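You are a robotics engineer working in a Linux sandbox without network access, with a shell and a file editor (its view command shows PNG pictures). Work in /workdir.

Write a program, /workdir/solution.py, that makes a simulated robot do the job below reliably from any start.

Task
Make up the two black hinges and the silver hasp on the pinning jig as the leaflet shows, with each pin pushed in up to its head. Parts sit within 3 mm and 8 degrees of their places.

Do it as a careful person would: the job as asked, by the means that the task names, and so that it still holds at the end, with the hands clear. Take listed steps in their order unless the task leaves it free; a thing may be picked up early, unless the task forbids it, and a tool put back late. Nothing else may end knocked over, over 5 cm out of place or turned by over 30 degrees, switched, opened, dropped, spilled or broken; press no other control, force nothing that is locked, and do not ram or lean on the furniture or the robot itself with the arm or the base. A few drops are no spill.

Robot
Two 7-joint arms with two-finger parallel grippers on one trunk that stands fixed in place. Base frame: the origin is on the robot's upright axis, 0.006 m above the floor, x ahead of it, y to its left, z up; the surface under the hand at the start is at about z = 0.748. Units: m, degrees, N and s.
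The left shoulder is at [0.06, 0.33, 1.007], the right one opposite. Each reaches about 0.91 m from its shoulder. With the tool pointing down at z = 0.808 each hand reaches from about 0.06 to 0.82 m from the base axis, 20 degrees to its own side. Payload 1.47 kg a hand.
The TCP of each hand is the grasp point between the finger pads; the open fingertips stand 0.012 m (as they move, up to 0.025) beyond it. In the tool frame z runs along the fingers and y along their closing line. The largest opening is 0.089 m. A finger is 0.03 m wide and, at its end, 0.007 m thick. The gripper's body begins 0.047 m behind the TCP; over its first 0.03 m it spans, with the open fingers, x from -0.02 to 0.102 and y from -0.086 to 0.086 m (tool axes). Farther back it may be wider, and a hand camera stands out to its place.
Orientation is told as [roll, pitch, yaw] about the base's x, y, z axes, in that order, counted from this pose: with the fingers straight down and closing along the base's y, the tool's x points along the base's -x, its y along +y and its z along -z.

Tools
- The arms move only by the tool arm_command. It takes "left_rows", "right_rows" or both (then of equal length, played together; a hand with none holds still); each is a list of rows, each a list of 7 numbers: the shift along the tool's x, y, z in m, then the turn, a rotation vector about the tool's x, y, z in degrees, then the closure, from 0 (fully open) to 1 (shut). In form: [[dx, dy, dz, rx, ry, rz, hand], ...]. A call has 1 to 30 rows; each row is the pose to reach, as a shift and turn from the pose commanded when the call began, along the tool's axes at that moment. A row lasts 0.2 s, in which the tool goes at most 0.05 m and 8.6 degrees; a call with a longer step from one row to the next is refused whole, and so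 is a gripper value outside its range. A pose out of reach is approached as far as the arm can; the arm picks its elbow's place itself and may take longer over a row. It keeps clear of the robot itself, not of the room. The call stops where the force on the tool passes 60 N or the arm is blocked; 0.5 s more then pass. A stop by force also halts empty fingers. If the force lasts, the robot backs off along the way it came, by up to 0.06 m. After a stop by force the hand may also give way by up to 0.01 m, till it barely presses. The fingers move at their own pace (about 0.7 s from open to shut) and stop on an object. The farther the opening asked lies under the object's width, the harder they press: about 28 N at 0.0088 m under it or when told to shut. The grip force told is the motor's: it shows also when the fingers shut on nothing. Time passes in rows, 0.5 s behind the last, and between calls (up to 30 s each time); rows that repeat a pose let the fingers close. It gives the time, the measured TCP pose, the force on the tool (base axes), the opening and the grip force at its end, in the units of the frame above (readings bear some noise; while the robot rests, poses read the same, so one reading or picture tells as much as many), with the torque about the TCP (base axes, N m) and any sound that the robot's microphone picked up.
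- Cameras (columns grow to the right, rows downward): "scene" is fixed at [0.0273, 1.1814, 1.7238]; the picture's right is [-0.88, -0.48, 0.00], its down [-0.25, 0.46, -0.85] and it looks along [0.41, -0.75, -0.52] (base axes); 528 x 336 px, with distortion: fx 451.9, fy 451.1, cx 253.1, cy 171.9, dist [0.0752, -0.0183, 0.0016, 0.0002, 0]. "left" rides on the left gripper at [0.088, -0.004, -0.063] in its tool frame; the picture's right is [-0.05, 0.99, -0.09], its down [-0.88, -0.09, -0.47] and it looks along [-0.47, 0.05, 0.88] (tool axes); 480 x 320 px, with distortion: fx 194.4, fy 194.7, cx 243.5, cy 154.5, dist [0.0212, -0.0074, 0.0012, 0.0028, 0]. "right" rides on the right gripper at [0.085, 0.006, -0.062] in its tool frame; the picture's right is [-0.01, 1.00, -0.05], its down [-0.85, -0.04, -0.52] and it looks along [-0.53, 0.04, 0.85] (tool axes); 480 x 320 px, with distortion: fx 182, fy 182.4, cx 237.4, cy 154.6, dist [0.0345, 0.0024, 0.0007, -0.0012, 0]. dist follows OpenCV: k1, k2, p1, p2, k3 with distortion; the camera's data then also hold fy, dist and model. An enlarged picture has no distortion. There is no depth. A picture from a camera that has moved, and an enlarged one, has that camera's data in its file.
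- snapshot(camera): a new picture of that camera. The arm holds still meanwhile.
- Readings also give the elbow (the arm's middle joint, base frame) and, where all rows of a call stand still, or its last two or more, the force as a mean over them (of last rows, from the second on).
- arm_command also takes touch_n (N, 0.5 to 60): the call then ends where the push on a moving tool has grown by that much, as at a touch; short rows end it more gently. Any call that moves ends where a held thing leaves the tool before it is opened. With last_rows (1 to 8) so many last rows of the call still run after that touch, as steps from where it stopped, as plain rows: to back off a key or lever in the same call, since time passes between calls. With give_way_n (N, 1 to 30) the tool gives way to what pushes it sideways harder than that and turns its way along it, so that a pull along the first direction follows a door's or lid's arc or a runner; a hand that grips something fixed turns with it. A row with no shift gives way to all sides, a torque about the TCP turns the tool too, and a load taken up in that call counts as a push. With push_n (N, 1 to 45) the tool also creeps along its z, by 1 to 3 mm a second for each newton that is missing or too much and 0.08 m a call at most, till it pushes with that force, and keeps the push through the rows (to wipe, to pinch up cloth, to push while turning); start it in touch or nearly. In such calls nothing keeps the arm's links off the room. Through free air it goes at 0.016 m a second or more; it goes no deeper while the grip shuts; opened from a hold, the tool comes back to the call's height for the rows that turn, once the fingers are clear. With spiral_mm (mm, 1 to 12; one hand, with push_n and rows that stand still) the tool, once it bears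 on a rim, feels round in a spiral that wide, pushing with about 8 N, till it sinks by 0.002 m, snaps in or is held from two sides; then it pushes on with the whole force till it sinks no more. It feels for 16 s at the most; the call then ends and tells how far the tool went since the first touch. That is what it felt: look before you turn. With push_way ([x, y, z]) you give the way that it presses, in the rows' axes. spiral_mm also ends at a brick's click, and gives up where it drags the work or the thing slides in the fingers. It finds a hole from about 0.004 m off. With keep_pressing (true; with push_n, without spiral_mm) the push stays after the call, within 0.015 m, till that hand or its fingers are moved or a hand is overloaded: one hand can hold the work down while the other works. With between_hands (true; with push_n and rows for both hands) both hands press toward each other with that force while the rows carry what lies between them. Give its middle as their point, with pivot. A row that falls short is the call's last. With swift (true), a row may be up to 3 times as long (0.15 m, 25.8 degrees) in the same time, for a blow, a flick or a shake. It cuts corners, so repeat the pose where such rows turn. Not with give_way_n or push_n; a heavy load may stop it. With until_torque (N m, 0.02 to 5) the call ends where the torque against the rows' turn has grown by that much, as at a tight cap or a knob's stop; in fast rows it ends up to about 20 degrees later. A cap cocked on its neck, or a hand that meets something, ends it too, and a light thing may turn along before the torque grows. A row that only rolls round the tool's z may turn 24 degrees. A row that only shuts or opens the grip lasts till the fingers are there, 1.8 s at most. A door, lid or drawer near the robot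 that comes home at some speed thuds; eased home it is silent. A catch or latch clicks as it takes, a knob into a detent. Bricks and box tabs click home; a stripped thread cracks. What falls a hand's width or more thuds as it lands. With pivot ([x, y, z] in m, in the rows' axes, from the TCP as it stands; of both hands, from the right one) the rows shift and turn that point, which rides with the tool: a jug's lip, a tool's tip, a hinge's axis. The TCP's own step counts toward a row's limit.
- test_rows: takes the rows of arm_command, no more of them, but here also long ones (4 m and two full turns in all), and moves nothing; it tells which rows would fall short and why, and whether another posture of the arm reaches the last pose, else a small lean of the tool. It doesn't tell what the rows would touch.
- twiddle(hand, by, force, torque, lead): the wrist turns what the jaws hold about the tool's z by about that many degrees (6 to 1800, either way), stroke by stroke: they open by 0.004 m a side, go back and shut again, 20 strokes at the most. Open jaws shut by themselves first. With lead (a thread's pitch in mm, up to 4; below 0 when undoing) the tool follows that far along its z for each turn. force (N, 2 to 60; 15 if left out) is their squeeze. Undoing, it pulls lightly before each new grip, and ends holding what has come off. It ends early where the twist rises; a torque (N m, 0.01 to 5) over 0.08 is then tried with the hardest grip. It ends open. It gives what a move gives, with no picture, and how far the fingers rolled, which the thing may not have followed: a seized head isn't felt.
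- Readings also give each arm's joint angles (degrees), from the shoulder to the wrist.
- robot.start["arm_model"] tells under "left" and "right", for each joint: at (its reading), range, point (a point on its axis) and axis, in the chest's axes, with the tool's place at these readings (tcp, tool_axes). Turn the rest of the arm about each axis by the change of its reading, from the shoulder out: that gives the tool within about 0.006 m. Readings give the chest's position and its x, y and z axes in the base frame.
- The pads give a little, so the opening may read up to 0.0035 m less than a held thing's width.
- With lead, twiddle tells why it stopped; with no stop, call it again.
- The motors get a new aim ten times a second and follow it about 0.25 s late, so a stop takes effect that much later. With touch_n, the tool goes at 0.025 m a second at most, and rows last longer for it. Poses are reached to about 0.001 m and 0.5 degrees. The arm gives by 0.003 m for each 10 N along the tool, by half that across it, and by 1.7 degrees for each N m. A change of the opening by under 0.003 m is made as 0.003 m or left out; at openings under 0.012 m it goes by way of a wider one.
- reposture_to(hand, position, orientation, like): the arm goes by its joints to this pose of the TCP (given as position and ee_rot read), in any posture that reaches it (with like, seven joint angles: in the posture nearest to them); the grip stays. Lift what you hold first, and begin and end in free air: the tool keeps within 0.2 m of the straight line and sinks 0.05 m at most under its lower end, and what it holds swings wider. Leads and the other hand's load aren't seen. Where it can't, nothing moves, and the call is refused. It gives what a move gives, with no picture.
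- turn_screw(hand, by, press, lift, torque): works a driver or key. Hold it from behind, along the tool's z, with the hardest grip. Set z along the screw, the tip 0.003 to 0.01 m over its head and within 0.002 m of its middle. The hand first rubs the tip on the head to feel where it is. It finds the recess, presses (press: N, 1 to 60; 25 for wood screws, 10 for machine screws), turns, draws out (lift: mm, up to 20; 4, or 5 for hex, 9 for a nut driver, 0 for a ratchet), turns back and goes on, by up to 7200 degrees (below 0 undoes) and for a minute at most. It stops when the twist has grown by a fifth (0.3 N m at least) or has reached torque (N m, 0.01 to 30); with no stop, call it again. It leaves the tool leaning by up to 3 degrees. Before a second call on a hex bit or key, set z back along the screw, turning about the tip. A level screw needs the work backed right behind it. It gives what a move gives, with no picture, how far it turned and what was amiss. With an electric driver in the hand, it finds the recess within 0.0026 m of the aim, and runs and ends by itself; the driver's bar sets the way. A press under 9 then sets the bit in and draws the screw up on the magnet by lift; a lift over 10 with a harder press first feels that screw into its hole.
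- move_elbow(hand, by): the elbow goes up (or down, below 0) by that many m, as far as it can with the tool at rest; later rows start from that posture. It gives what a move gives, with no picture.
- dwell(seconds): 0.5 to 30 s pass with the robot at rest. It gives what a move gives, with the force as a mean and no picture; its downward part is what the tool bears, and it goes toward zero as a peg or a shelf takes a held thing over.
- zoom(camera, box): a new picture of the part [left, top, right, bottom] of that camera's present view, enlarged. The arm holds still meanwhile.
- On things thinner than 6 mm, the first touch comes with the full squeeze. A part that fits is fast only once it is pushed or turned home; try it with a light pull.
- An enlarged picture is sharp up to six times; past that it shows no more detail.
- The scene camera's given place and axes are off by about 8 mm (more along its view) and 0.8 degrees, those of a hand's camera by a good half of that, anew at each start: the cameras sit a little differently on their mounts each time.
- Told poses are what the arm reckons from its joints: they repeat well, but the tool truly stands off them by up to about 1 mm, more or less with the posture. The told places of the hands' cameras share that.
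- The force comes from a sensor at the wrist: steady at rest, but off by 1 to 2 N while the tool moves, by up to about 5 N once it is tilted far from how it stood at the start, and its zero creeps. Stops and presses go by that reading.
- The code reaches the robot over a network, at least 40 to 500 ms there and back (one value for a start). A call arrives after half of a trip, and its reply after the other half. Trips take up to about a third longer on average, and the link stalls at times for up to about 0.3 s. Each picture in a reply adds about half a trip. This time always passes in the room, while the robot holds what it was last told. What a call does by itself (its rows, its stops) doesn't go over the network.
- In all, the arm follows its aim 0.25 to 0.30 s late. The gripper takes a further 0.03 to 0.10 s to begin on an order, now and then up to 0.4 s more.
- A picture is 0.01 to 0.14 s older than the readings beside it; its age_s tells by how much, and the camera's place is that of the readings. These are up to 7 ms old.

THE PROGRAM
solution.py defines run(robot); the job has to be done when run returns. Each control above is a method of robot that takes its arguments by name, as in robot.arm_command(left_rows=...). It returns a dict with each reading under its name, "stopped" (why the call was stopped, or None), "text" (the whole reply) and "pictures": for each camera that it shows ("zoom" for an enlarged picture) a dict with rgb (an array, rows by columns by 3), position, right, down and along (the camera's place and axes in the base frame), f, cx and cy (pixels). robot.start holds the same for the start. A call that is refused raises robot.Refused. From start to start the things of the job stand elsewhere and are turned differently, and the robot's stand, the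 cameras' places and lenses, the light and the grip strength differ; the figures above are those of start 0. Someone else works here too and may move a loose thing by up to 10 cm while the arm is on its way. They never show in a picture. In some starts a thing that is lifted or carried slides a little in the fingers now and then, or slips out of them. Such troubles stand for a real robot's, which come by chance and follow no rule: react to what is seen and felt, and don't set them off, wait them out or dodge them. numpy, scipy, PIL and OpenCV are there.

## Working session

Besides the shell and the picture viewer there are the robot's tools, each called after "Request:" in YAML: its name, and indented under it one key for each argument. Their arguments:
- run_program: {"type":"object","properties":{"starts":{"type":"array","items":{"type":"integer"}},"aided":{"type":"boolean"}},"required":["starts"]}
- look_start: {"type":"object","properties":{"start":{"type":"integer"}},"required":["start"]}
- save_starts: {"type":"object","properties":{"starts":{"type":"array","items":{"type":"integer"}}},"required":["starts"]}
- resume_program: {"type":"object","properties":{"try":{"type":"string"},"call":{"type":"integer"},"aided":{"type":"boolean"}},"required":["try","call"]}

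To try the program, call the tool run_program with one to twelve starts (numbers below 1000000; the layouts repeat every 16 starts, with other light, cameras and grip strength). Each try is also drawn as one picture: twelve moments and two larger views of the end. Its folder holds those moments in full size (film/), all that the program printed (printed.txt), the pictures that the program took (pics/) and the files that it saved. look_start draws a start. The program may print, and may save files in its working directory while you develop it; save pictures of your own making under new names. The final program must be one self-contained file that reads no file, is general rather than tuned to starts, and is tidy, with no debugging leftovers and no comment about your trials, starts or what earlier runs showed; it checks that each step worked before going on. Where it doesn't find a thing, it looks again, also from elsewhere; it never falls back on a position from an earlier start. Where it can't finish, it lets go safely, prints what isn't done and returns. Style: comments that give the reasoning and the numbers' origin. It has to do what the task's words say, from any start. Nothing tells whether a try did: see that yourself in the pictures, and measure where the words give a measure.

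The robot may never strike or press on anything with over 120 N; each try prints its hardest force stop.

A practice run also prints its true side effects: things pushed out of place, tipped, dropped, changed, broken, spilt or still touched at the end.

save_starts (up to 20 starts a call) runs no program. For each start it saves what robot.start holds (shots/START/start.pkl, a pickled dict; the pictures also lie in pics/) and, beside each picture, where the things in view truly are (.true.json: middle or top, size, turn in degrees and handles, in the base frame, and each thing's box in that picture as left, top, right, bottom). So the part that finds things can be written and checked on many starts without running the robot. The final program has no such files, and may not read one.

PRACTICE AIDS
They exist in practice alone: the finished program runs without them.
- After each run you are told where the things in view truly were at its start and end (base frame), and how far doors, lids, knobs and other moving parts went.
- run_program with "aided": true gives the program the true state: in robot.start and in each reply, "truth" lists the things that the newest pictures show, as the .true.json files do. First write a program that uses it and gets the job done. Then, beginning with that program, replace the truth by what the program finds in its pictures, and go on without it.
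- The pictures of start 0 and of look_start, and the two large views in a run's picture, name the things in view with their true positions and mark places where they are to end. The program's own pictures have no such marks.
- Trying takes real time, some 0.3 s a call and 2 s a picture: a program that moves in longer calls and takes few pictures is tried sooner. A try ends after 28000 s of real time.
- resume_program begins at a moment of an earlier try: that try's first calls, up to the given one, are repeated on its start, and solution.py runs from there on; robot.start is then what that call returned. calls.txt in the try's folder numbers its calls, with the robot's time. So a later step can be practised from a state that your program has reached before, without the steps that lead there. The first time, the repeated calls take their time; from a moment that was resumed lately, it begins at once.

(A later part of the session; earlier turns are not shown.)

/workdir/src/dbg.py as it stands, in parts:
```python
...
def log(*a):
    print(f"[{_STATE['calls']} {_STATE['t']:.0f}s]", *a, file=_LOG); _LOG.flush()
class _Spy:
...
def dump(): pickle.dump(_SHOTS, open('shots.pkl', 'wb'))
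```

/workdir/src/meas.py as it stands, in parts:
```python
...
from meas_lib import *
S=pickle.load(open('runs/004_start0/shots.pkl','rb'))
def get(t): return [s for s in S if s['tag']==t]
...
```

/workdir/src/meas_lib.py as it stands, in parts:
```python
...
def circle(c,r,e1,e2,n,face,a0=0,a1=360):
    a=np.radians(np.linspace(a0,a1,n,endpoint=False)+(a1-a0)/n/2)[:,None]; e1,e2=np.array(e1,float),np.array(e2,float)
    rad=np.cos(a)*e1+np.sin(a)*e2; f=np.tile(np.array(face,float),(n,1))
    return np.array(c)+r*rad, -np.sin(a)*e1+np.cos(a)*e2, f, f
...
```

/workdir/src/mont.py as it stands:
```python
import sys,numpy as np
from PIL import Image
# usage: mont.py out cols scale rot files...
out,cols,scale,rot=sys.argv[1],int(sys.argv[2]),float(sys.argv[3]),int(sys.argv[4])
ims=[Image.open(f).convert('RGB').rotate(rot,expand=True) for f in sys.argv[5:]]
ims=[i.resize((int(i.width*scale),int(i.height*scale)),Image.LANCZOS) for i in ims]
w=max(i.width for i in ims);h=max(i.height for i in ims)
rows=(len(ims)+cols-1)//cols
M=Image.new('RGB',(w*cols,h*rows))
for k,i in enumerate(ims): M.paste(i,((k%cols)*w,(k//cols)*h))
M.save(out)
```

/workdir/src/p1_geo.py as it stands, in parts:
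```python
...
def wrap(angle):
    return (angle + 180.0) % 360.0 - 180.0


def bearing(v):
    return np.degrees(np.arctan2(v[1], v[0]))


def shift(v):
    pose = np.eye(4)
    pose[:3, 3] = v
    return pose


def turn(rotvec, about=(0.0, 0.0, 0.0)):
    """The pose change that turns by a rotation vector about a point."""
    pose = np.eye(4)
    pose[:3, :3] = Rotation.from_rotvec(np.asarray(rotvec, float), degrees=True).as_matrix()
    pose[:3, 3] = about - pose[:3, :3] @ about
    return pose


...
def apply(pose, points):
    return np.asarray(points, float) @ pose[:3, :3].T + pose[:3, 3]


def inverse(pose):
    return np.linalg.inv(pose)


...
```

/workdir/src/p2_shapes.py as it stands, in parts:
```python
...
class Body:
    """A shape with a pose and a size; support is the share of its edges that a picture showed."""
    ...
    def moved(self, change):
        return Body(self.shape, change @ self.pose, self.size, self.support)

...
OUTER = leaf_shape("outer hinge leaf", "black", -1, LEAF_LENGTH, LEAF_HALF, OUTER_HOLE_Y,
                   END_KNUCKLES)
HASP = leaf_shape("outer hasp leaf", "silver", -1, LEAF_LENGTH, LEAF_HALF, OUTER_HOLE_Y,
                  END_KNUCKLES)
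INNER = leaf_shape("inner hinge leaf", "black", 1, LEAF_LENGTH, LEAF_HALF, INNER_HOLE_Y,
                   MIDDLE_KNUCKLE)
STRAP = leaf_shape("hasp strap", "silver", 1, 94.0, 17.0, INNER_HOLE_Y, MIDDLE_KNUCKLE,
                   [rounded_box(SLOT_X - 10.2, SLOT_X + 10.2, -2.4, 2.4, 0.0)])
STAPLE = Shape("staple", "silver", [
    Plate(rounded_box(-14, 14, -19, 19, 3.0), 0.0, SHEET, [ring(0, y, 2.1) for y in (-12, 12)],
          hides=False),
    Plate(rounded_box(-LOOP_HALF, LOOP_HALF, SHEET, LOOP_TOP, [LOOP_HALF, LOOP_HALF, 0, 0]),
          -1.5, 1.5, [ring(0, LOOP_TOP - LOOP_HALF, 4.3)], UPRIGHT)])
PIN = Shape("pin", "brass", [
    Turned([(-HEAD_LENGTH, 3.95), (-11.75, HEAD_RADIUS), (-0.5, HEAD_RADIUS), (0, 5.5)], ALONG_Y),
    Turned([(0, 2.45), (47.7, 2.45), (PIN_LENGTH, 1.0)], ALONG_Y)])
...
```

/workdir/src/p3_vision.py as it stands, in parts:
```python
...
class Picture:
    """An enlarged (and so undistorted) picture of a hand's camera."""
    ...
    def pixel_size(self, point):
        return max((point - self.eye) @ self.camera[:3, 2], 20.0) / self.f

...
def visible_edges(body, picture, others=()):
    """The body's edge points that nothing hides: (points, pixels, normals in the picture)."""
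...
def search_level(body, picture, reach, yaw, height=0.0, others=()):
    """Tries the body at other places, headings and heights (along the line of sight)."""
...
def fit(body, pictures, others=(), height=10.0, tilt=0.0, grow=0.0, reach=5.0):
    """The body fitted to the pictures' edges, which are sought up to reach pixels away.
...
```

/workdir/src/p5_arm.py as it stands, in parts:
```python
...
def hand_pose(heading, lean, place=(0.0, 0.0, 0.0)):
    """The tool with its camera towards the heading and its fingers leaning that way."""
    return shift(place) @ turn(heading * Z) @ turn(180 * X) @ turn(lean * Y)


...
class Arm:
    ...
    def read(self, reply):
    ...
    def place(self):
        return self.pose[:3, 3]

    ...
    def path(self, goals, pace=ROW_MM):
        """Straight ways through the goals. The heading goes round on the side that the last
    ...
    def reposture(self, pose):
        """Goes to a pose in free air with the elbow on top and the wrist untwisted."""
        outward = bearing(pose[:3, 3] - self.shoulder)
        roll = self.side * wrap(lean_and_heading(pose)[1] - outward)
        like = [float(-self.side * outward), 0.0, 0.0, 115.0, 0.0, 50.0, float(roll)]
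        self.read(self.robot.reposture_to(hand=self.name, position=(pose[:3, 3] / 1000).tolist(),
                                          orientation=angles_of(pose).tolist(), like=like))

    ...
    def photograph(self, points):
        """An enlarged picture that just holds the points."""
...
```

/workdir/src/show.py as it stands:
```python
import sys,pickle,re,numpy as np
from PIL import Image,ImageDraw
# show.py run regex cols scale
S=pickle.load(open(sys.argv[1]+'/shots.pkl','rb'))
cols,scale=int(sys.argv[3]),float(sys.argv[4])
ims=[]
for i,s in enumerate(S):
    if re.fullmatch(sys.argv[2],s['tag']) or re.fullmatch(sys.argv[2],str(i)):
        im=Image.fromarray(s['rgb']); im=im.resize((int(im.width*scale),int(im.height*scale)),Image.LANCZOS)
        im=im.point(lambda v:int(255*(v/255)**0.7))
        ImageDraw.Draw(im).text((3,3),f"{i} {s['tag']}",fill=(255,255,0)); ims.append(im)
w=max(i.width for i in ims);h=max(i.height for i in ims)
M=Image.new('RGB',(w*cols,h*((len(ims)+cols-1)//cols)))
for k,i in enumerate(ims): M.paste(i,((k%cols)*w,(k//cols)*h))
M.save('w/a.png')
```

View /workdir/w/a.png

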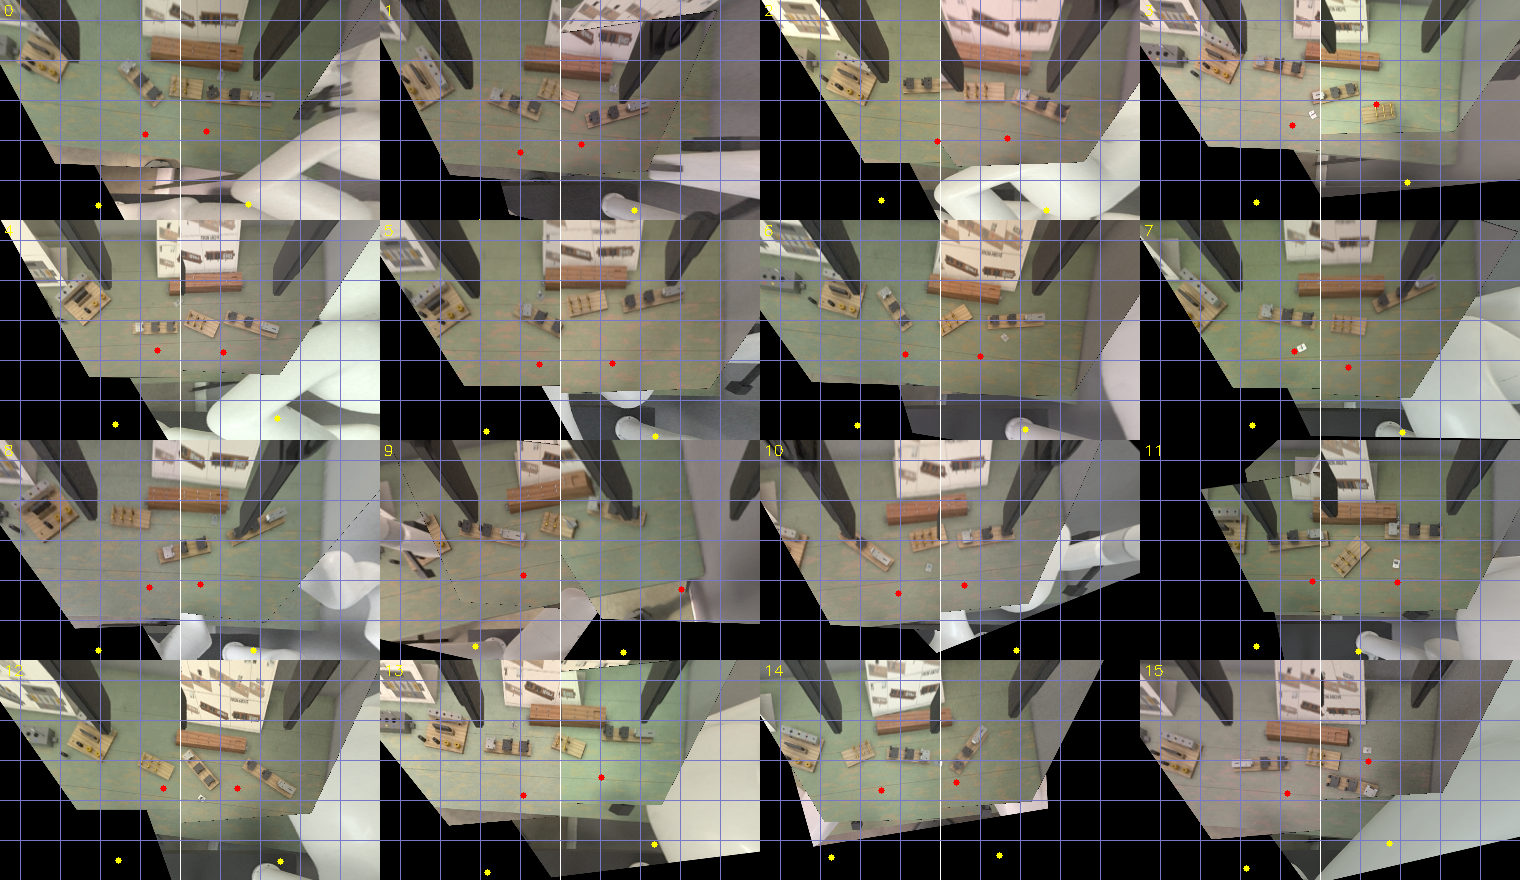

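```bash
cd /workdir; python - <<'E'
import pickle,numpy as np
np.set_printoptions(suppress=True,precision=3,linewidth=200)
s=pickle.load(open('shots/15/start.pkl','rb'))
for h in ('left','right'):
    m=s['arm_model'][h]
    for k,v in m.items(): print(h,k,np.array(v))
print(s['right_joint angles'])
E
cat runs/008_start31/printed.txt; ls runs/008_start31/pics; cat src/base1.py | head -70
```

```text
left at [  51.17  -15.27  -24.07  119.71   -6.4    74.41 -150.41]
left range [[-175.  175.]
 [-116.  118.]
 [-175.  175.]
 [  -3.  181.]
 [-175.  175.]
 [ -95.  178.]
 [-175.  175.]]
left point [[0.06  0.33  0.   ]
 [0.06  0.33  0.   ]
 [0.012 0.39  0.283]
 [0.057 0.367 0.295]
 [0.366 0.202 0.277]
 [0.366 0.202 0.277]
 [0.432 0.164 0.18 ]]
left axis [[ 0.     0.    -1.   ]
 [ 0.779  0.627  0.   ]
 [ 0.165 -0.205 -0.965]
 [ 0.465  0.879 -0.107]
 [-0.838  0.475  0.269]
 [ 0.494  0.87   0.   ]
 [ 0.001 -0.     1.   ]]
left slides [False False False False False False False]
left tcp [0.432 0.165 0.03 ]
left tool_axes [[-1.     0.     0.001]
 [ 0.     1.     0.   ]
 [-0.001  0.    -1.   ]]
right at [ -20.62   15.49   34.19   97.33   -9.27   69.94 -164.24]
right range [[-175.  175.]
 [-116.  118.]
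 [-175.  175.]
 [  -3.  181.]
 [-175.  175.]
 [ -95.  178.]
 [-175.  175.]]
right point [[ 0.06  -0.33   0.   ]
 [ 0.06  -0.33   0.   ]
 [ 0.133 -0.358  0.282]
 [ 0.183 -0.345  0.271]
 [ 0.521 -0.262  0.226]
 [ 0.521 -0.262  0.226]
 [ 0.594 -0.242  0.129]]
right axis [[ 0.     0.     1.   ]
 [ 0.352  0.936  0.   ]
 [ 0.25  -0.094  0.964]
 [-0.215  0.965  0.15 ]
 [ 0.904  0.255 -0.342]
 [-0.272  0.962 -0.001]
 [ 0.001 -0.001 -1.   ]]
right slides [False False False False False False False]
right tcp [ 0.595 -0.242 -0.021]
right tool_axes [[-1.    -0.    -0.001]
 [-0.     1.    -0.001]
 [ 0.001 -0.001 -1.   ]]
[-20.6, 15.5, 34.2, 97.3, -9.3, 69.9, -164.2]
000_left.json
000_left.png
000_right.json
000_right.png
000_scene.json
000_scene.png
005_zoom.json
005_zoom.png
007_zoom.json
007_zoom.png
010_zoom.json
010_zoom.png
012_zoom.json
012_zoom.png
016_zoom.json
016_zoom.png
018_zoom.json
018_zoom.png
020_zoom.json
020_zoom.png
import numpy as np, cv2, pickle
from scipy.spatial.transform import Rotation as Rot
DOWN = np.diag([-1.0, 1.0, -1.0])
LOG=open('log.txt','w')
def log(*a):
    print(*a,file=LOG); LOG.flush()
def rv(v): return Rot.from_rotvec(v, degrees=True).as_matrix()
def vec(R): return Rot.from_matrix(R).as_rotvec(degrees=True)
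def rot_of(rpy):
    return Rot.from_euler('xyz', rpy, degrees=True).as_matrix() @ DOWN
def tool(az, tilt=0.0, roll=0.0):
    """camera side towards azimuth az; fingers leaning towards that side by tilt"""
    return rv([0,0,az]) @ np.diag([1.,-1,-1]) @ rv([0,tilt,0]) @ rv([roll,0,0])
def split(R):
    z=R[:,2]; ax=np.cross([0,0,-1.],z); n=np.linalg.norm(ax)
    lean=ax/n*np.degrees(np.arctan2(n,-z[2])) if n>1e-9 else np.zeros(3)
    x=(rv(lean).T@R)[:,0]
    return lean, np.degrees(np.arctan2(x[1],x[0]))
def join(lean,az): return rv(lean)@tool(az)
def wrap(a): return (a+180)%360-180
SHOTS=[]
class Arm:
    def __init__(s, robot, name):
        s.robot, s.name = robot, name
        s.side=1 if name=='left' else -1
        s.g = 0.0
        s.read(robot.start)
    def read(s,r):
        s.last=r; n=s.name
        s.p=np.array(r[n+'_position']); s.R=rot_of(r[n+'_ee_rot']); s.q=np.array(r[n+'_joint angles']); s.F=np.array(r[n+'_force']); s.w=r[n+'_width']; s.T=np.array(r[n+'_torque'])
    def bearing(s,p): return np.degrees(np.arctan2(p[1]-0.33*s.side,p[0]-0.06))
    def rows(s,rows,**kw):
        r=s.robot.arm_command(**{s.name+'_rows': [[float(x) for x in r] for r in rows]}, **kw); s.read(r); s.g=rows[-1][6]
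        return r
    def move(s, p=None, R=None, g=None, step=0.04, turn=8.0, hold=0, **kw):
        p = s.p if p is None else np.array(p, float); R = s.R if R is None else R; g = s.g if g is None else g
        l0,a0=split(s.R); l1,a1=split(R)
        ref=s.bearing(s.p)+s.side*s.q[6]
        a0=ref+wrap(a0-ref); b=s.bearing(p)
        a1=a0+wrap(a1-a0) if abs(wrap(a1-a0))<10 else b+wrap(a1-b)
        n=max(1,int(np.ceil(max(np.linalg.norm(p-s.p)/step,(abs(a1-a0)+np.linalg.norm(l1-l0))/turn))))
        path=[(s.p+(p-s.p)*t, join(l0+(l1-l0)*t,a0+(a1-a0)*t)) for t in np.arange(1,n+1)/n]+[(p,R)]*hold
        for i in range(0,len(path),30):
            r=s.rows([[*(s.R.T@(pp-s.p)),*vec(s.R.T@RR),g] for pp,RR in path[i:i+30]],**kw)
            if r['stopped']: break
        log('move', s.name, np.round(p,4), 'err mm',np.round((s.p-p)*1000,1), np.round(vec(s.R@R.T),1), 'q',s.q, 'F',s.F,'w',s.w, r['stopped'])
        return r
    def grip(s,g,n=2):
        r=s.rows([[0,0,0,0,0,0,g]]*n); log('grip',g,s.w,r[s.name+'_grip_force'],s.F,s.p); return r
    def shot(s,tag,box=None):
        r=s.robot.snapshot(camera=s.name) if box is None else s.robot.zoom(camera=s.name,box=[int(b) for b in box])
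        pic=dict(list(r['pictures'].values())[0]); pic.update(tag=tag,hand=s.name,p=s.p,R=s.R,w=s.w,q=s.q,truth=r.get('truth'))
        SHOTS.append(pic); return pic
    def cam(s):
        c=s.robot.start['pictures'][s.name]; R0=rot_of(s.robot.start[s.name+'_ee_rot']); p0=np.array(s.robot.start[s.name+'_position'])
        return R0.T@(c['position']-p0), R0.T@np.array([c['right'],c['down'],c['along']]).T, c
    def zoom_at(s,tag,X,half):
        t,C,c=s.cam(); v=C.T@(s.R.T@(np.array(X)-s.p)-t)
        u=c['f']*v[:2]/v[2]+[c['cx'],c['cy']]; h=np.clip(c['f']*half/v[2],27,160)
        u=np.clip(u,[1.5*h,h],[480-1.5*h,320-h])
        return s.shot(tag,[u[0]-1.5*h,u[1]-h,u[0]+1.5*h,u[1]+h])
    def look(s,tag,X,R,d,half):
        t,C,c=s.cam()
        s.move(np.array(X)-R@(t+C[:,2]*d),R,hold=3)
        return s.zoom_at(tag,X,half)
def dump(): pickle.dump(SHOTS,open('shots.pkl','wb'))
```

View /workdir/shots/15/pics/000_scene.png

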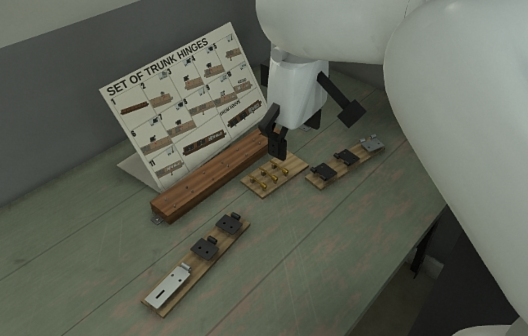

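```bash
cd /workdir; cat > build.sh <<'E'
#!/bin/bash
# build.sh [extra dev files...]  : library + extras -> solution.py
cd /workdir/src
cat p1_geo.py p2_shapes.py p3_vision.py $( [ -f p4_find.py ] && echo p4_find.py ) p5_arm.py "$@" > ../solution.py
E
chmod +x build.sh
cat > src/t1.py <<'E'
def run(robot):
    robot=_Spy(robot)
    L,R=Arm(robot,'left'),Arm(robot,'right')
    h=min(L.place[2],R.place[2])
    try:
        L.reposture(hand_pose(0,20,[420,360,h]))
        R.reposture(hand_pose(0,20,[420,-360,h])); log(R.place,R.joints,R.elbow,R.force,_STATE['reply']['text'])
        L.reposture(hand_pose(-90,110,[450,50,h+150])); log(L.place,L.joints)
        L.photograph(apply(L.pose@L.mount,[[-500,-500,100],[500,500,100]]),'x')
    except Exception: log(traceback.format_exc())
    dump()
E
./build.sh dbg.py t1.py
```

```text
(no output)
```

Request:
run_program:
  starts: [31]
  aided: true

```text
start 31: the program ran to its end; ended at 5 s after 3 calls; force stops 0; side effects: none; picture: runs/009_start31/film.png
truly, at the start (base frame, m): outer hinge leaf middle [0.48, -0.16, 0.731], turned 76.0 degrees; inner hinge leaf middle [0.582, 0.182, 0.73], turned 92.0 degrees; long hinge pin middle [0.615, 0.046, 0.728], turned -99.0 degrees; outer hinge leaf middle [0.5, -0.079, 0.731], turned 76.0 degrees; inner hinge leaf middle [0.58, 0.262, 0.73], turned 92.0 degrees; long hinge pin middle [0.609, 0.009, 0.728], turned -99.0 degrees; outer hasp leaf middle [0.455, -0.25, 0.731], turned -26.0 degrees; slotted hasp strap middle [0.576, 0.369, 0.73], turned 92.0 degrees; long hinge pin middle [0.603, -0.027, 0.728], turned -99.0 degrees; trunk staple middle [0.65, -0.233, 0.717], turned 177.0 degrees; outer leaf board middle [0.479, -0.162, 0.715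], turned 76.0 degrees; inner leaf board middle [0.579, 0.285, 0.714], turned 92.0 degrees; pin board middle [0.606, -0.018, 0.716], turned -99.0 degrees
truly, at the end (base frame, m): outer hinge leaf middle [0.48, -0.16, 0.731], turned 76.0 degrees; inner hinge leaf middle [0.582, 0.182, 0.73], turned 92.0 degrees; long hinge pin middle [0.615, 0.046, 0.728], turned -99.0 degrees; outer hinge leaf middle [0.5, -0.079, 0.731], turned 76.0 degrees; inner hinge leaf middle [0.58, 0.262, 0.73], turned 92.0 degrees; long hinge pin middle [0.609, 0.009, 0.728], turned -99.0 degrees; outer hasp leaf middle [0.455, -0.25, 0.731], turned -26.0 degrees; slotted hasp strap middle [0.576, 0.369, 0.73], turned 92.0 degrees; long hinge pin middle [0.603, -0.027, 0.728], turned -99.0 degrees; trunk staple middle [0.65, -0.233, 0.717], turned 177.0 degrees; outer leaf board middle [0.479, -0.162, 0.715], turned 76.0 degrees; inner leaf board middle [0.579, 0.285, 0.714], turned 92.0 degrees; pin board middle [0.606, -0.018, 0.716], turned -99.0 degrees; large thumb nut middle [0.545, 0.642, 0.72], turned -110.0 degrees
```

```bash
cd /workdir; cat runs/009_start31/log.txt; python src/show.py runs/009_start31 x 1 2
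```

```text
[2 5s]    TEXT stopped (right hand): the arm was blocked; the commanded pose is now the measured one
[2 5s] [ 436.9 -180.8 1039.4] [  57.9  -19.3  -32.2  121.8   -9.    72.7 -130.1] [  53.8 -392.  1297.9] [ 0.1  0.  -0.1] t: 5.1
left_position: [0.4201, 0.36, 1.0328]
left_ee_rot: [0.1, 20.0, 179.8]
left_force: [-0.3, -0.1, -0.2]
left_torque: [0.01, -0.04, 0.01]
left_width: 0.0888
left_grip_force: 0.1
left_joint angles: [-4.3, -39.1, -1.3, 146.5, 1.5, 52.8, -6.4]
left_elbow: [-0.084, 0.3199, 1.267]
right_position: [0.4369, -0.1808, 1.0394]
right_ee_rot: [2.7, -0.3, -20.4]
right_force: [0.1, 0.0, -0.1]
right_torque: [0.01, 0.01, 0.01]
right_width: 0.0888
right_grip_force: 0.1
right_joint angles: [57.9, -19.3, -32.2, 121.8, -9.0, 72.7, -130.1]
right_elbow: [0.0538, -0.392, 1.2979]
the right forearm leant on something, up to 17 N
chest position: [0.0001, 0.0001, 1.0071]
chest axes: [[1.0, 0.0, -0.0001], [0.0, 1.0, -0.0002], [0.0001, 0.0002, 1.0]]
stops so far: 1
stopped (right hand): the arm was blocked; the commanded pose is now the measured one
[2 5s] Traceback (most recent call last):
  File "solution.py", line 684, in run
    L.reposture(hand_pose(-90,110,[450,50,h+150])); log(L.place,L.joints)
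    ~~~~~~~~~~~^^^^^^^^^^^^^^^^^^^^^^^^^^^^^^^^^^^
  File "solution.py", line 624, in reposture
    self.read(self.robot.reposture_to(hand=self.name, position=(pose[:3, 3] / 1000).tolist(),
              ~~~~~~~~~~~~~~~~~~~~~~~^^^^^^^^^^^^^^^^^^^^^^^^^^^^^^^^^^^^^^^^^^^^^^^^^^^^^^^^
                                      orientation=angles_of(pose).tolist(), like=like))
                                      ^^^^^^^^^^^^^^^^^^^^^^^^^^^^^^^^^^^^^^^^^^^^^^^^
  File "solution.py", line 663, in call
    r = f(**kw); _STATE['calls'] += 1; _STATE['t'] = r.get('t', _STATE['t']); _STATE['reply'] = r
           ~~~~~~~~~~~~^^
Refused: it found no way there; nothing moved
Traceback (most recent call last):
  File "/workdir/src/show.py", line 12, in <module>
    w=max(i.width for i in ims);h=max(i.height for i in ims)
ValueError: max() iterable argument is empty
```

```bash
cd /workdir; python src/mont.py w/a.png 2 1.3 0 runs/009_start31/pics/000_scene.png runs/009_start31/pics/000_right.png runs/009_start31/film/00_0s.png $(ls runs/009_start31/film/* | tail -1); cat runs/009_start31/pics/000_scene.json; cat runs/009_start31/pics/000_right.json
```

```text
{"position": [0.1021, 0.7078, 1.3496], "right": [-0.8123, -0.5832, 0.0], "down": [-0.3272, 0.4558, -0.8278], "along": [0.4827, -0.6724, -0.5611], "f": 443.0, "cx": 260.2, "cy": 173.9, "fy": 443.0, "dist": [0.0851, -0.012, 0.001, -0.0008, 0], "model": "radial", "age_s": 0.038}{"position": [0.3433, -0.1626, 1.105], "right": [-0.0096, 0.9995, 0.0288], "down": [0.8112, -0.009, 0.5847], "along": [0.5847, 0.0289, -0.8107], "f": 216.4, "cx": 245.2, "cy": 161.3, "fy": 216.3, "dist": [-0.0078, 0.0058, -0.0002, 0.002, 0], "model": "radial", "age_s": 0.032}
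```

View /workdir/w/a.png

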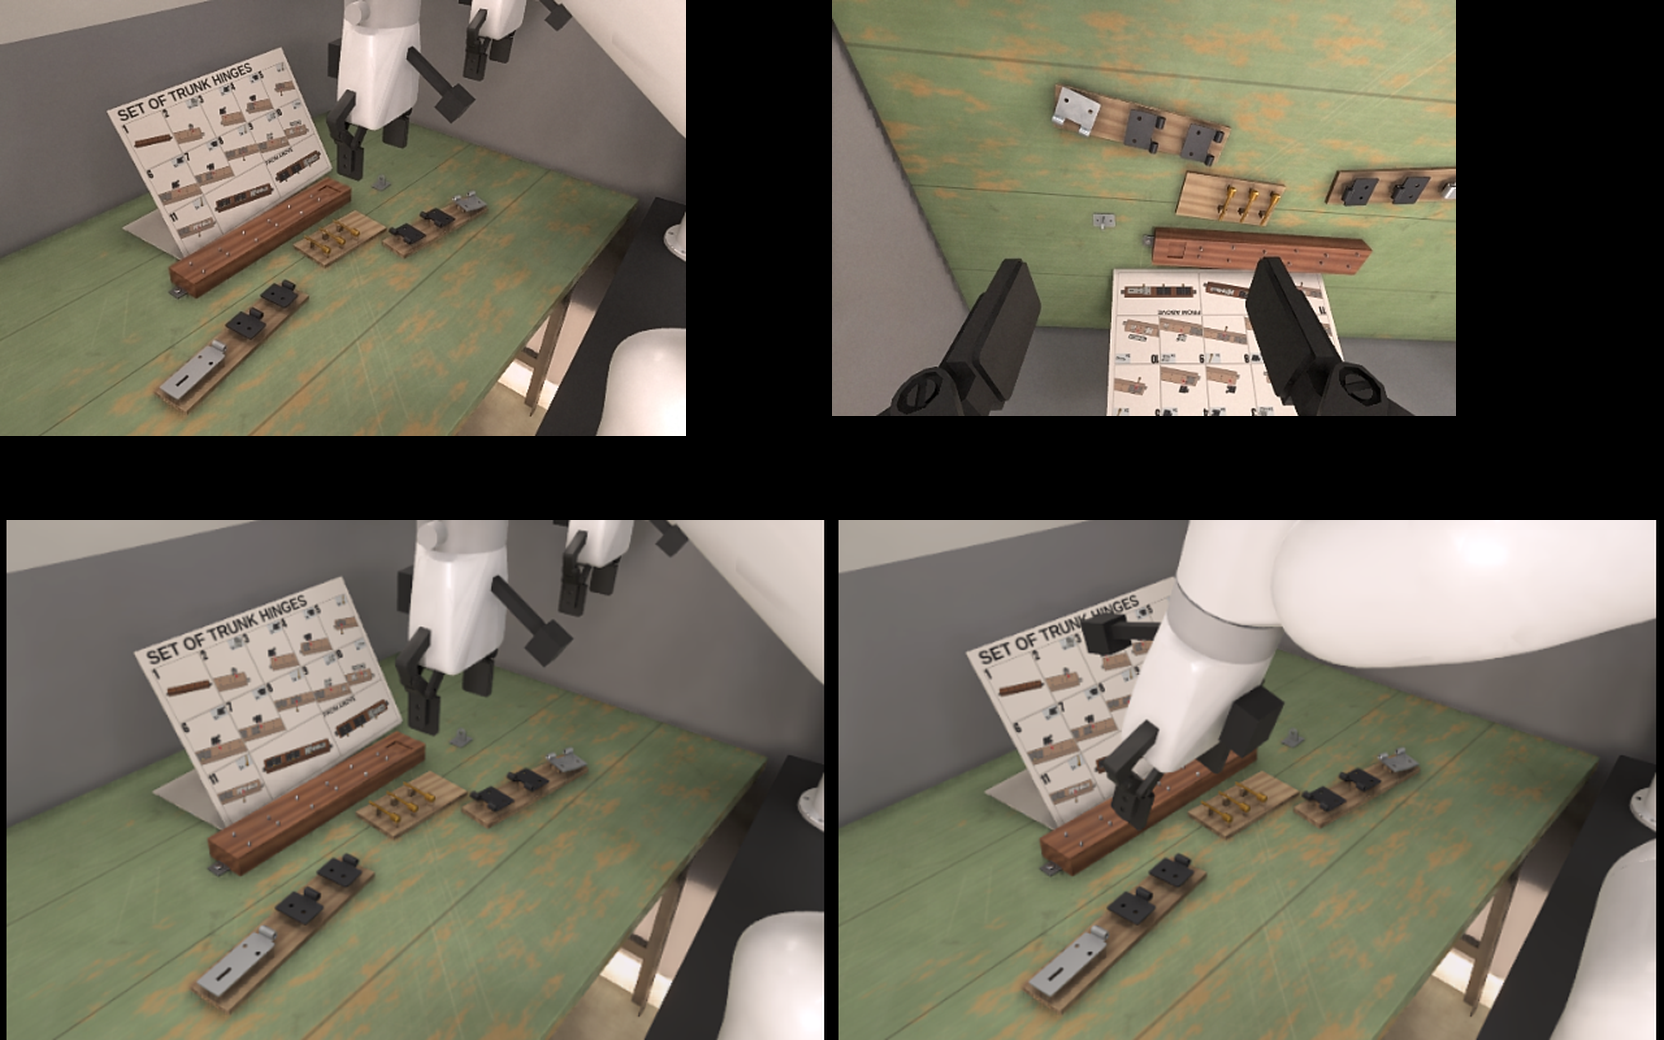

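```bash
cd /workdir
cat > w/lib.py <<'E'
import os,pickle,glob,sys,time
os.environ['OMP_NUM_THREADS']='1'; os.environ['OPENBLAS_NUM_THREADS']='1'
for _f in ('p1_geo','p2_shapes','p3_vision','p4_find','p5_arm'):
    if os.path.exists(f'/workdir/src/{_f}.py'): exec(compile(open(f'/workdir/src/{_f}.py').read(),f'/workdir/src/{_f}.py','exec'))
cv2.setNumThreads(1)
np.set_printoptions(suppress=True,linewidth=200,precision=2)
SIZES=[1.098,1.0745,1.029,0.941,0.862,1.046,0.903,1.033,0.996,1.101,0.998,1.051,0.862,0.983,0.948,1.014]
TABLES=[748,823,827,678,733,733,723,743,823,737,844,840,649,721,705,704]
NAMES={'outer hinge leaf':OUTER,'inner hinge leaf':INNER,'outer hasp leaf':HASP,'slotted hasp strap':STRAP,'trunk staple':STAPLE,'long hinge pin':PIN}
def run_of(n): return sorted(glob.glob(f'/workdir/runs/00[678]_start{n}'))[-1]
def load(r): return pickle.load(open((run_of(r) if isinstance(r,int) else r)+'/shots.pkl','rb'))
def pic_of(s,mount=None): return Picture(s,s['tool'],s['mount'] if mount is None else mount,s['opening'])
def true_body(t,size):
    sh=NAMES[t['name']]; b=Body(sh,turn(t['yaw']*Z),size)
    return b.moved(shift(1000*np.array(t['centre'])-b.middle))
def draw(pic,bodies,scale=2,others=(),text=None,gamma=0.7):
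    im=cv2.resize((255*(pic.rgb/255)**gamma).astype(np.uint8),None,fx=scale,fy=scale,interpolation=cv2.INTER_CUBIC)
    for k,b in enumerate(bodies):
        _,px,_=visible_edges(b,pic,others)
        for p in px: cv2.circle(im,tuple(np.round(((p+0.5)*scale-0.5)*16).astype(int)),12,[(255,0,0),(0,255,255),(255,255,0),(255,0,255)][k%4],-1,cv2.LINE_AA,4)
    if text: cv2.putText(im,text,(4,16),0,0.5,(255,255,0))
    return im
def mont(ims,cols,out='/workdir/w/a.png'):
    h=max(i.shape[0] for i in ims); w=max(i.shape[1] for i in ims)
    M=np.zeros((h*((len(ims)+cols-1)//cols),w*cols,3),np.uint8)
    for k,i in enumerate(ims): M[k//cols*h:k//cols*h+i.shape[0],k%cols*w:k%cols*w+i.shape[1]]=i
    cv2.imwrite(out,M[...,::-1])
E
cat > w/t1.py <<'E'
from lib import *
S=load(17); print(S[-1]['thing'], [ (i,s['tag'],s['hand'][0]) for i,s in enumerate(S)])
E
cd w; python t1.py
```

```text
{'name': 'trunk staple', 'centre': [0.666, -0.265, 0.837], 'size': [0.03, 0.041, 0.028], 'yaw': -16.0, 'tilt': 0, 'foot_top_z': [0.823, 0.852]} [(0, 'survey', 'l'), (1, 'survey', 'l'), (2, 'survey', 'l'), (3, 'survey', 'l'), (4, 'fingers', 'l'), (5, 'fingers', 'l'), (6, 'fingers', 'l'), (7, 'survey', 'r'), (8, 'survey', 'r'), (9, 'survey', 'r'), (10, 'survey', 'r'), (11, 'fingers', 'r'), (12, 'fingers', 'r'), (13, 'fingers', 'r'), (14, 'cal', 'l'), (15, 'cal', 'l'), (16, 'cal', 'l'), (17, 'cal', 'l'), (18, 'cal', 'l'), (19, 'part', 'l'), (20, 'part', 'l'), (21, 'cal', 'r'), (22, 'cal', 'r'), (23, 'cal', 'r'), (24, 'cal', 'r'), (25, 'cal', 'r'), (26, 'part', 'r'), (27, 'part', 'r')]
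```

```bash
cd /workdir/w; cat > t1.py <<'E'
from lib import *
n=int(sys.argv[1]); S=load(n); ims=[]
for i,s in enumerate(S):
    if s['tag'] in ('cal','part'):
        pic=pic_of(s); t=true_body(s['thing'],SIZES[n%16]); t0=time.time()
        b=search_level(t,pic,10,3,8); t1=time.time()
        b=fit(b,[pic]); b=fit(b,[pic],reach=3)
        print(i,b.shape.name,b.middle-t.middle,'yaw %.2f'%wrap(bearing(b.pose[:3,0])-s['thing']['yaw']),'sup %.2f px %.2f'%(b.support,pic.pixel_size(b.middle)),'%.2f %.2f s'%(t1-t0,time.time()-t1))
        ims.append(draw(pic,[b],1,text=f'{i} {b.support:.2f}'))
mont(ims[2:],3)
E
python t1.py 17
```

```text
14 outer hinge leaf [ 3.97 -3.49 12.89] yaw 0.10 sup 0.96 px 0.26 0.39 0.05 s
15 outer hinge leaf [ 3.75 -3.77 11.75] yaw 0.06 sup 0.97 px 0.26 0.19 0.05 s
16 outer hinge leaf [ 5.87  3.63 11.79] yaw 0.19 sup 0.97 px 0.23 0.20 0.05 s
17 outer hinge leaf [-3.04 -4.51 10.98] yaw 0.13 sup 0.96 px 0.27 0.19 0.06 s
18 outer hinge leaf [ 6.95 -3.91  9.39] yaw 0.22 sup 0.95 px 0.25 0.20 0.06 s
19 pin [ 2.64 -4.59  4.54] yaw 0.19 sup 0.92 px 0.31 0.13 0.04 s
20 outer hasp leaf [ 5.2  -3.69 13.13] yaw -0.01 sup 0.92 px 0.32 0.20 0.06 s
21 inner hinge leaf [ -0.82   2.42 -13.29] yaw -0.13 sup 0.96 px 0.30 0.17 0.04 s
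22 inner hinge leaf [ -0.85   2.45 -13.07] yaw -0.01 sup 0.97 px 0.31 0.22 0.04 s
23 inner hinge leaf [ -3.11  -1.33 -13.13] yaw -0.02 sup 0.97 px 0.31 0.18 0.05 s
24 inner hinge leaf [  1.27   2.11 -13.05] yaw -0.06 sup 0.99 px 0.29 0.18 0.05 s
25 inner hinge leaf [ -5.11   1.5  -12.77] yaw -0.07 sup 0.99 px 0.30 0.17 0.04 s
26 hasp strap [ -0.35   2.06 -12.81] yaw -0.02 sup 0.98 px 0.37 0.33 0.06 s
27 staple [ -0.24   2.29 -12.03] yaw -0.35 sup 0.87 px 0.37 0.20 0.04 s
```

View /workdir/w/a.png

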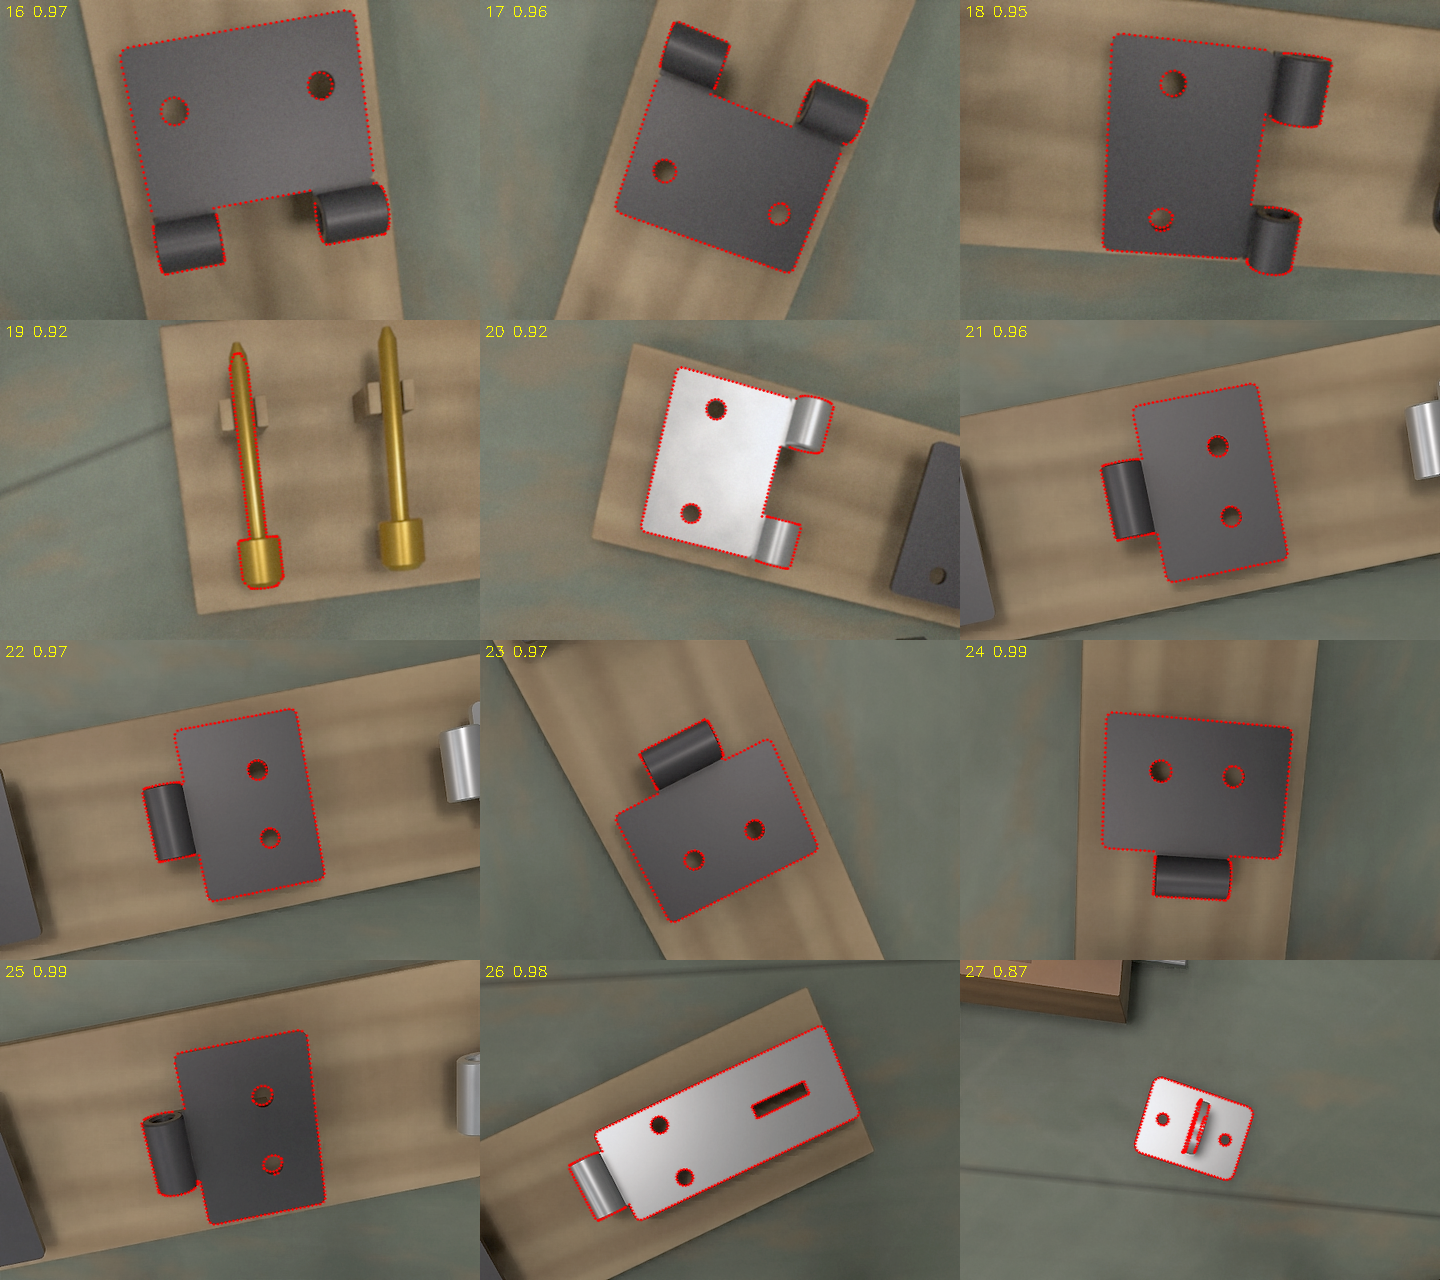

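```bash
cd /workdir/w; cat > t2.py <<'E'
from lib import *
from scipy.optimize import least_squares
M={}
for n in range(16,31):
    S=load(n)
    for hand in ('left','right'):
        V=[]
        for i,s in enumerate(S):
            if s['tag'] in ('cal','part') and s['hand']==hand and 'pin' not in s['thing']['name']:
                pic=pic_of(s); t=true_body(s['thing'],SIZES[n%16])
                b=search_level(t,pic,10,0,16); b=fit(b,[pic]); b=fit(b,[pic],reach=3)
                if b.support>0.75: V.append((s,apply(inverse(pic.camera),b.middle),pic.camera[:3,:3].T@b.pose[:3,0],t))
        m0=V[0][0]['mount']
        def mount(p): return m0@shift(p[:3])@turn(p[3:6])
        def res(p,show=False):
            r=[]
            for s,c,ax,t in V:
                C=s['tool']@mount(p); cal=s['tag']=='cal'
                e=apply(C,c*(1+p[6]))-t.middle-(p[7:10] if cal else 0)
                y=wrap(bearing(C[:3,:3]@ax)-s['thing']['yaw']-(p[10] if cal else 0))
                r+=[*(e/(0.3 if cal else 0.6)),y/(0.08 if cal else 0.3)]
            if show: return np.array(r).reshape(-1,4)
            return np.r_[r,p[3:6]/0.5,p[6]/0.003,p[7:10]/0.55,p[10]/0.3]
        o=least_squares(res,np.zeros(11),x_scale=[1]*6+[0.01]+[1]*4,loss='soft_l1'); p=o.x
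        sd=np.sqrt(np.diag(np.linalg.inv(o.jac.T@o.jac)))
        print(n,hand[0],len(V),p[:6],'k %.4f'%p[6],p[7:],'rms',np.sqrt((res(p,1)**2).mean(0)),'sd',sd[:6])
        M[n,hand]=(mount(p),np.linalg.inv(o.jac.T@o.jac)[:6,:6])
pickle.dump(M,open('mounts.pkl','wb'))
E
python t2.py
```

```text
16 l 6 [ 2.76 -3.26 -2.79  0.24  0.1   0.06] k -0.0008 [-0.57  0.2  -0.32  0.07] rms [0.5  0.7  0.53 0.31] sd [0.53 0.69 0.68 0.21 0.16 0.2 ]
16 r 7 [ 4.71  7.12  0.69  0.22 -0.1   0.46] k -0.0000 [-0.09  0.55 -0.33  0.06] rms [0.31 0.86 0.91 0.66] sd [0.57 0.68 0.61 0.2  0.17 0.17]
17 l 6 [-3.95  2.36 11.46 -0.15 -0.06  0.02] k 0.0043 [ 0.25  0.81 -0.11  0.09] rms [1.07 0.74 1.5  0.62] sd [0.64 0.72 1.11 0.22 0.21 0.2 ]
17 r 7 [  3.29   0.91 -12.38  -0.12   0.08  -0.1 ] k -0.0007 [-0.35 -0.15 -0.47  0.05] rms [0.43 0.39 0.68 0.58] sd [0.61 0.71 0.61 0.2  0.17 0.18]
18 l 5 [  1.15   2.61 -10.3    0.17  -0.02   0.05] k -0.0019 [0.15 0.26 0.25 0.03] rms [0.43 0.58 0.62 0.42] sd [0.61 0.71 0.83 0.2  0.18 0.26]
18 r 8 [-3.59  3.59  1.32  0.21  0.01  0.2 ] k 0.0008 [-0.04 -0.17 -0.43  0.54] rms [1.24 1.18 1.61 1.03] sd [0.68 0.82 0.59 0.24 0.2  0.26]
19 l 8 [-5.36  2.06  1.89  0.18  0.18  0.36] k 0.0021 [ 0.05  0.82 -0.88  0.14] rms [0.9  0.54 0.72 0.45] sd [0.68 0.71 0.69 0.22 0.22 0.16]
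19 r 5 [ 3.73  2.06  1.53  0.01 -0.07  0.16] k 0.0013 [ 0.23 -0.21  0.24  0.08] rms [0.73 0.29 1.21 0.75] sd [0.61 0.69 0.8  0.21 0.19 0.27]
20 l 7 [-3.43 -0.36  3.51  0.34  0.05 -0.32] k 0.0008 [-0.02  0.04 -0.83  0.1 ] rms [0.76 0.66 1.26 1.  ] sd [0.6  0.72 0.68 0.22 0.18 0.21]
20 r 6 [ 3.52  1.63 -7.63  0.16 -0.03  0.45] k -0.0009 [-0.66  0.73 -0.74  0.03] rms [0.56 0.93 1.31 0.64] sd [0.65 0.75 0.87 0.21 0.19 0.21]
21 l 7 [0.83 0.65 1.57 0.54 0.09 0.27] k 0.0002 [ 0.31 -0.7  -0.31  0.21] rms [0.47 1.45 0.81 0.81] sd [0.68 0.75 0.59 0.23 0.22 0.24]
21 r 6 [ 1.98  0.08  2.36  0.23 -0.03 -0.16] k -0.0028 [-0.39  0.72  0.12 -0.02] rms [0.61 0.61 0.67 0.72] sd [0.54 0.73 0.75 0.22 0.17 0.2 ]
22 l 6 [ 1.7  -3.99  4.33  0.28  0.3  -0.41] k -0.0016 [-0.6  -0.45 -0.36 -0.03] rms [1.2  1.06 1.18 0.39] sd [0.62 0.76 0.78 0.22 0.19 0.21]
22 r 7 [ 1.83  2.38 -0.94  0.8  -0.09  0.3 ] k -0.0016 [-1.28  0.25 -0.8   0.24] rms [0.88 0.75 0.89 0.75] sd [0.57 0.87 0.71 0.24 0.18 0.25]
23 l 7 [-1.04  0.08  3.45 -0.31  0.23  0.35] k 0.0021 [-0.61 -0.71 -1.22  0.15] rms [0.93 0.57 0.62 0.72] sd [0.61 0.79 0.72 0.24 0.2  0.24]
23 r 6 [-0.87 -0.94  5.15 -0.21  0.07  0.3 ] k 0.0002 [-0.05  0.56 -0.22  0.02] rms [0.85 0.66 0.65 0.63] sd [0.55 0.72 0.58 0.21 0.17 0.2 ]
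24 l 6 [ 0.76 -0.97 14.16  0.07 -0.38 -0.2 ] k 0.0009 [ 0.06 -0.32 -0.18 -0.06] rms [0.53 0.79 0.75 0.81] sd [0.75 0.75 0.59 0.26 0.26 0.2 ]
24 r 7 [ 0.71  1.14  2.98 -0.54 -0.09  0.25] k 0.0015 [ 0.06 -0.18 -0.46  0.15] rms [0.47 0.41 0.86 0.55] sd [0.54 0.71 0.64 0.22 0.17 0.19]
25 l 6 [ 1.63  2.61  2.71 -0.25 -0.18  0.28] k -0.0012 [ 0.05 -0.83 -0.06  0.05] rms [0.6  0.92 0.68 0.65] sd [0.65 0.75 0.64 0.22 0.2  0.21]
25 r 7 [-0.3   0.78 -6.52  0.05 -0.08 -0.08] k -0.0026 [-0.6   0.21 -0.33 -0.1 ] rms [1.5  1.1  0.91 0.71] sd [0.67 0.83 0.8  0.23 0.19 0.21]
26 l 7 [ 2.26 -5.36 -6.47  0.45  0.24 -0.62] k 0.0046 [ 1.17  1.   -0.63 -0.24] rms [1.45 0.52 1.8  1.  ] sd [0.78 0.85 1.31 0.26 0.24 0.28]
26 r 6 [ 4.04  1.58  0.48  0.1  -0.3   0.2 ] k 0.0013 [-0.24 -0.84 -0.44  0.07] rms [0.73 0.95 0.98 0.67] sd [0.64 0.68 0.7  0.2  0.19 0.2 ]
27 l 6 [-4.18 -1.77  5.8   0.03  0.07  0.43] k -0.0010 [ 0.48  0.4  -0.18  0.06] rms [0.49 0.72 0.69 0.56] sd [0.58 0.67 0.62 0.21 0.18 0.21]
27 r 6 [ 5.44 -3.12 -0.36  0.01 -0.2   0.26] k 0.0003 [ 0.13 -0.01 -0.09  0.09] rms [0.64 0.49 0.66 0.51] sd [0.63 0.68 0.61 0.2  0.19 0.21]
28 l 5 [ 1.53 -1.23  2.71  0.2  -0.22  0.04] k -0.0010 [-0.45  0.35 -0.01  0.04] rms [0.36 0.39 0.35 0.48] sd [0.57 0.68 0.69 0.21 0.18 0.26]
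28 r 8 [-0.38  1.51 -5.18  0.43 -0.01  0.09] k -0.0010 [ 0.19  0.18 -0.44  0.05] rms [0.46 0.64 1.42 0.83] sd [0.65 0.7  0.64 0.21 0.2  0.17]
29 l 7 [ 0.05  5.3   5.61 -0.17 -0.3  -0.17] k -0.0021 [ 0.08  0.61 -0.88  0.07] rms [0.53 1.11 1.21 0.44] sd [0.58 0.7  0.8  0.22 0.18 0.17]
29 r 6 [-3.2   1.28 -9.04  0.29  0.01  0.58] k 0.0011 [-0.43 -0.3   0.01 -0.01] rms [1.03 1.61 1.44 1.62] sd [0.65 0.87 0.67 0.23 0.19 0.22]
30 l 7 [ 1.98  0.43  2.79  0.1   0.05 -0.77] k -0.0006 [-0.62 -0.67 -0.05 -0.15] rms [0.89 0.8  0.79 0.88] sd [0.62 0.71 0.58 0.21 0.2  0.24]
30 r 6 [-0.19  2.16 -3.58 -0.02 -0.   -0.2 ] k -0.0013 [ 0.03 -0.18 -0.27  0.01] rms [0.95 2.3  1.3  0.77] sd [0.65 0.72 0.81 0.21 0.19 0.2 ]
```

```bash
cd /workdir/w; cat > t3.py <<'E'
from lib import *
M=pickle.load(open('mounts.pkl','rb')); ims=[]
for n,h in [(19,'left'),(24,'right')]:
    for s in load(n):
        if s['tag']=='fingers' and s['hand']==h and s['opening']<60:
            pic=pic_of(s,M[n,h][0]); ims.append(draw(pic,[pic.fingers],1.7,gamma=0.5,text=str(s['opening'])))
mont(ims,2)
E
python t3.py
```

```text
(no output)
```

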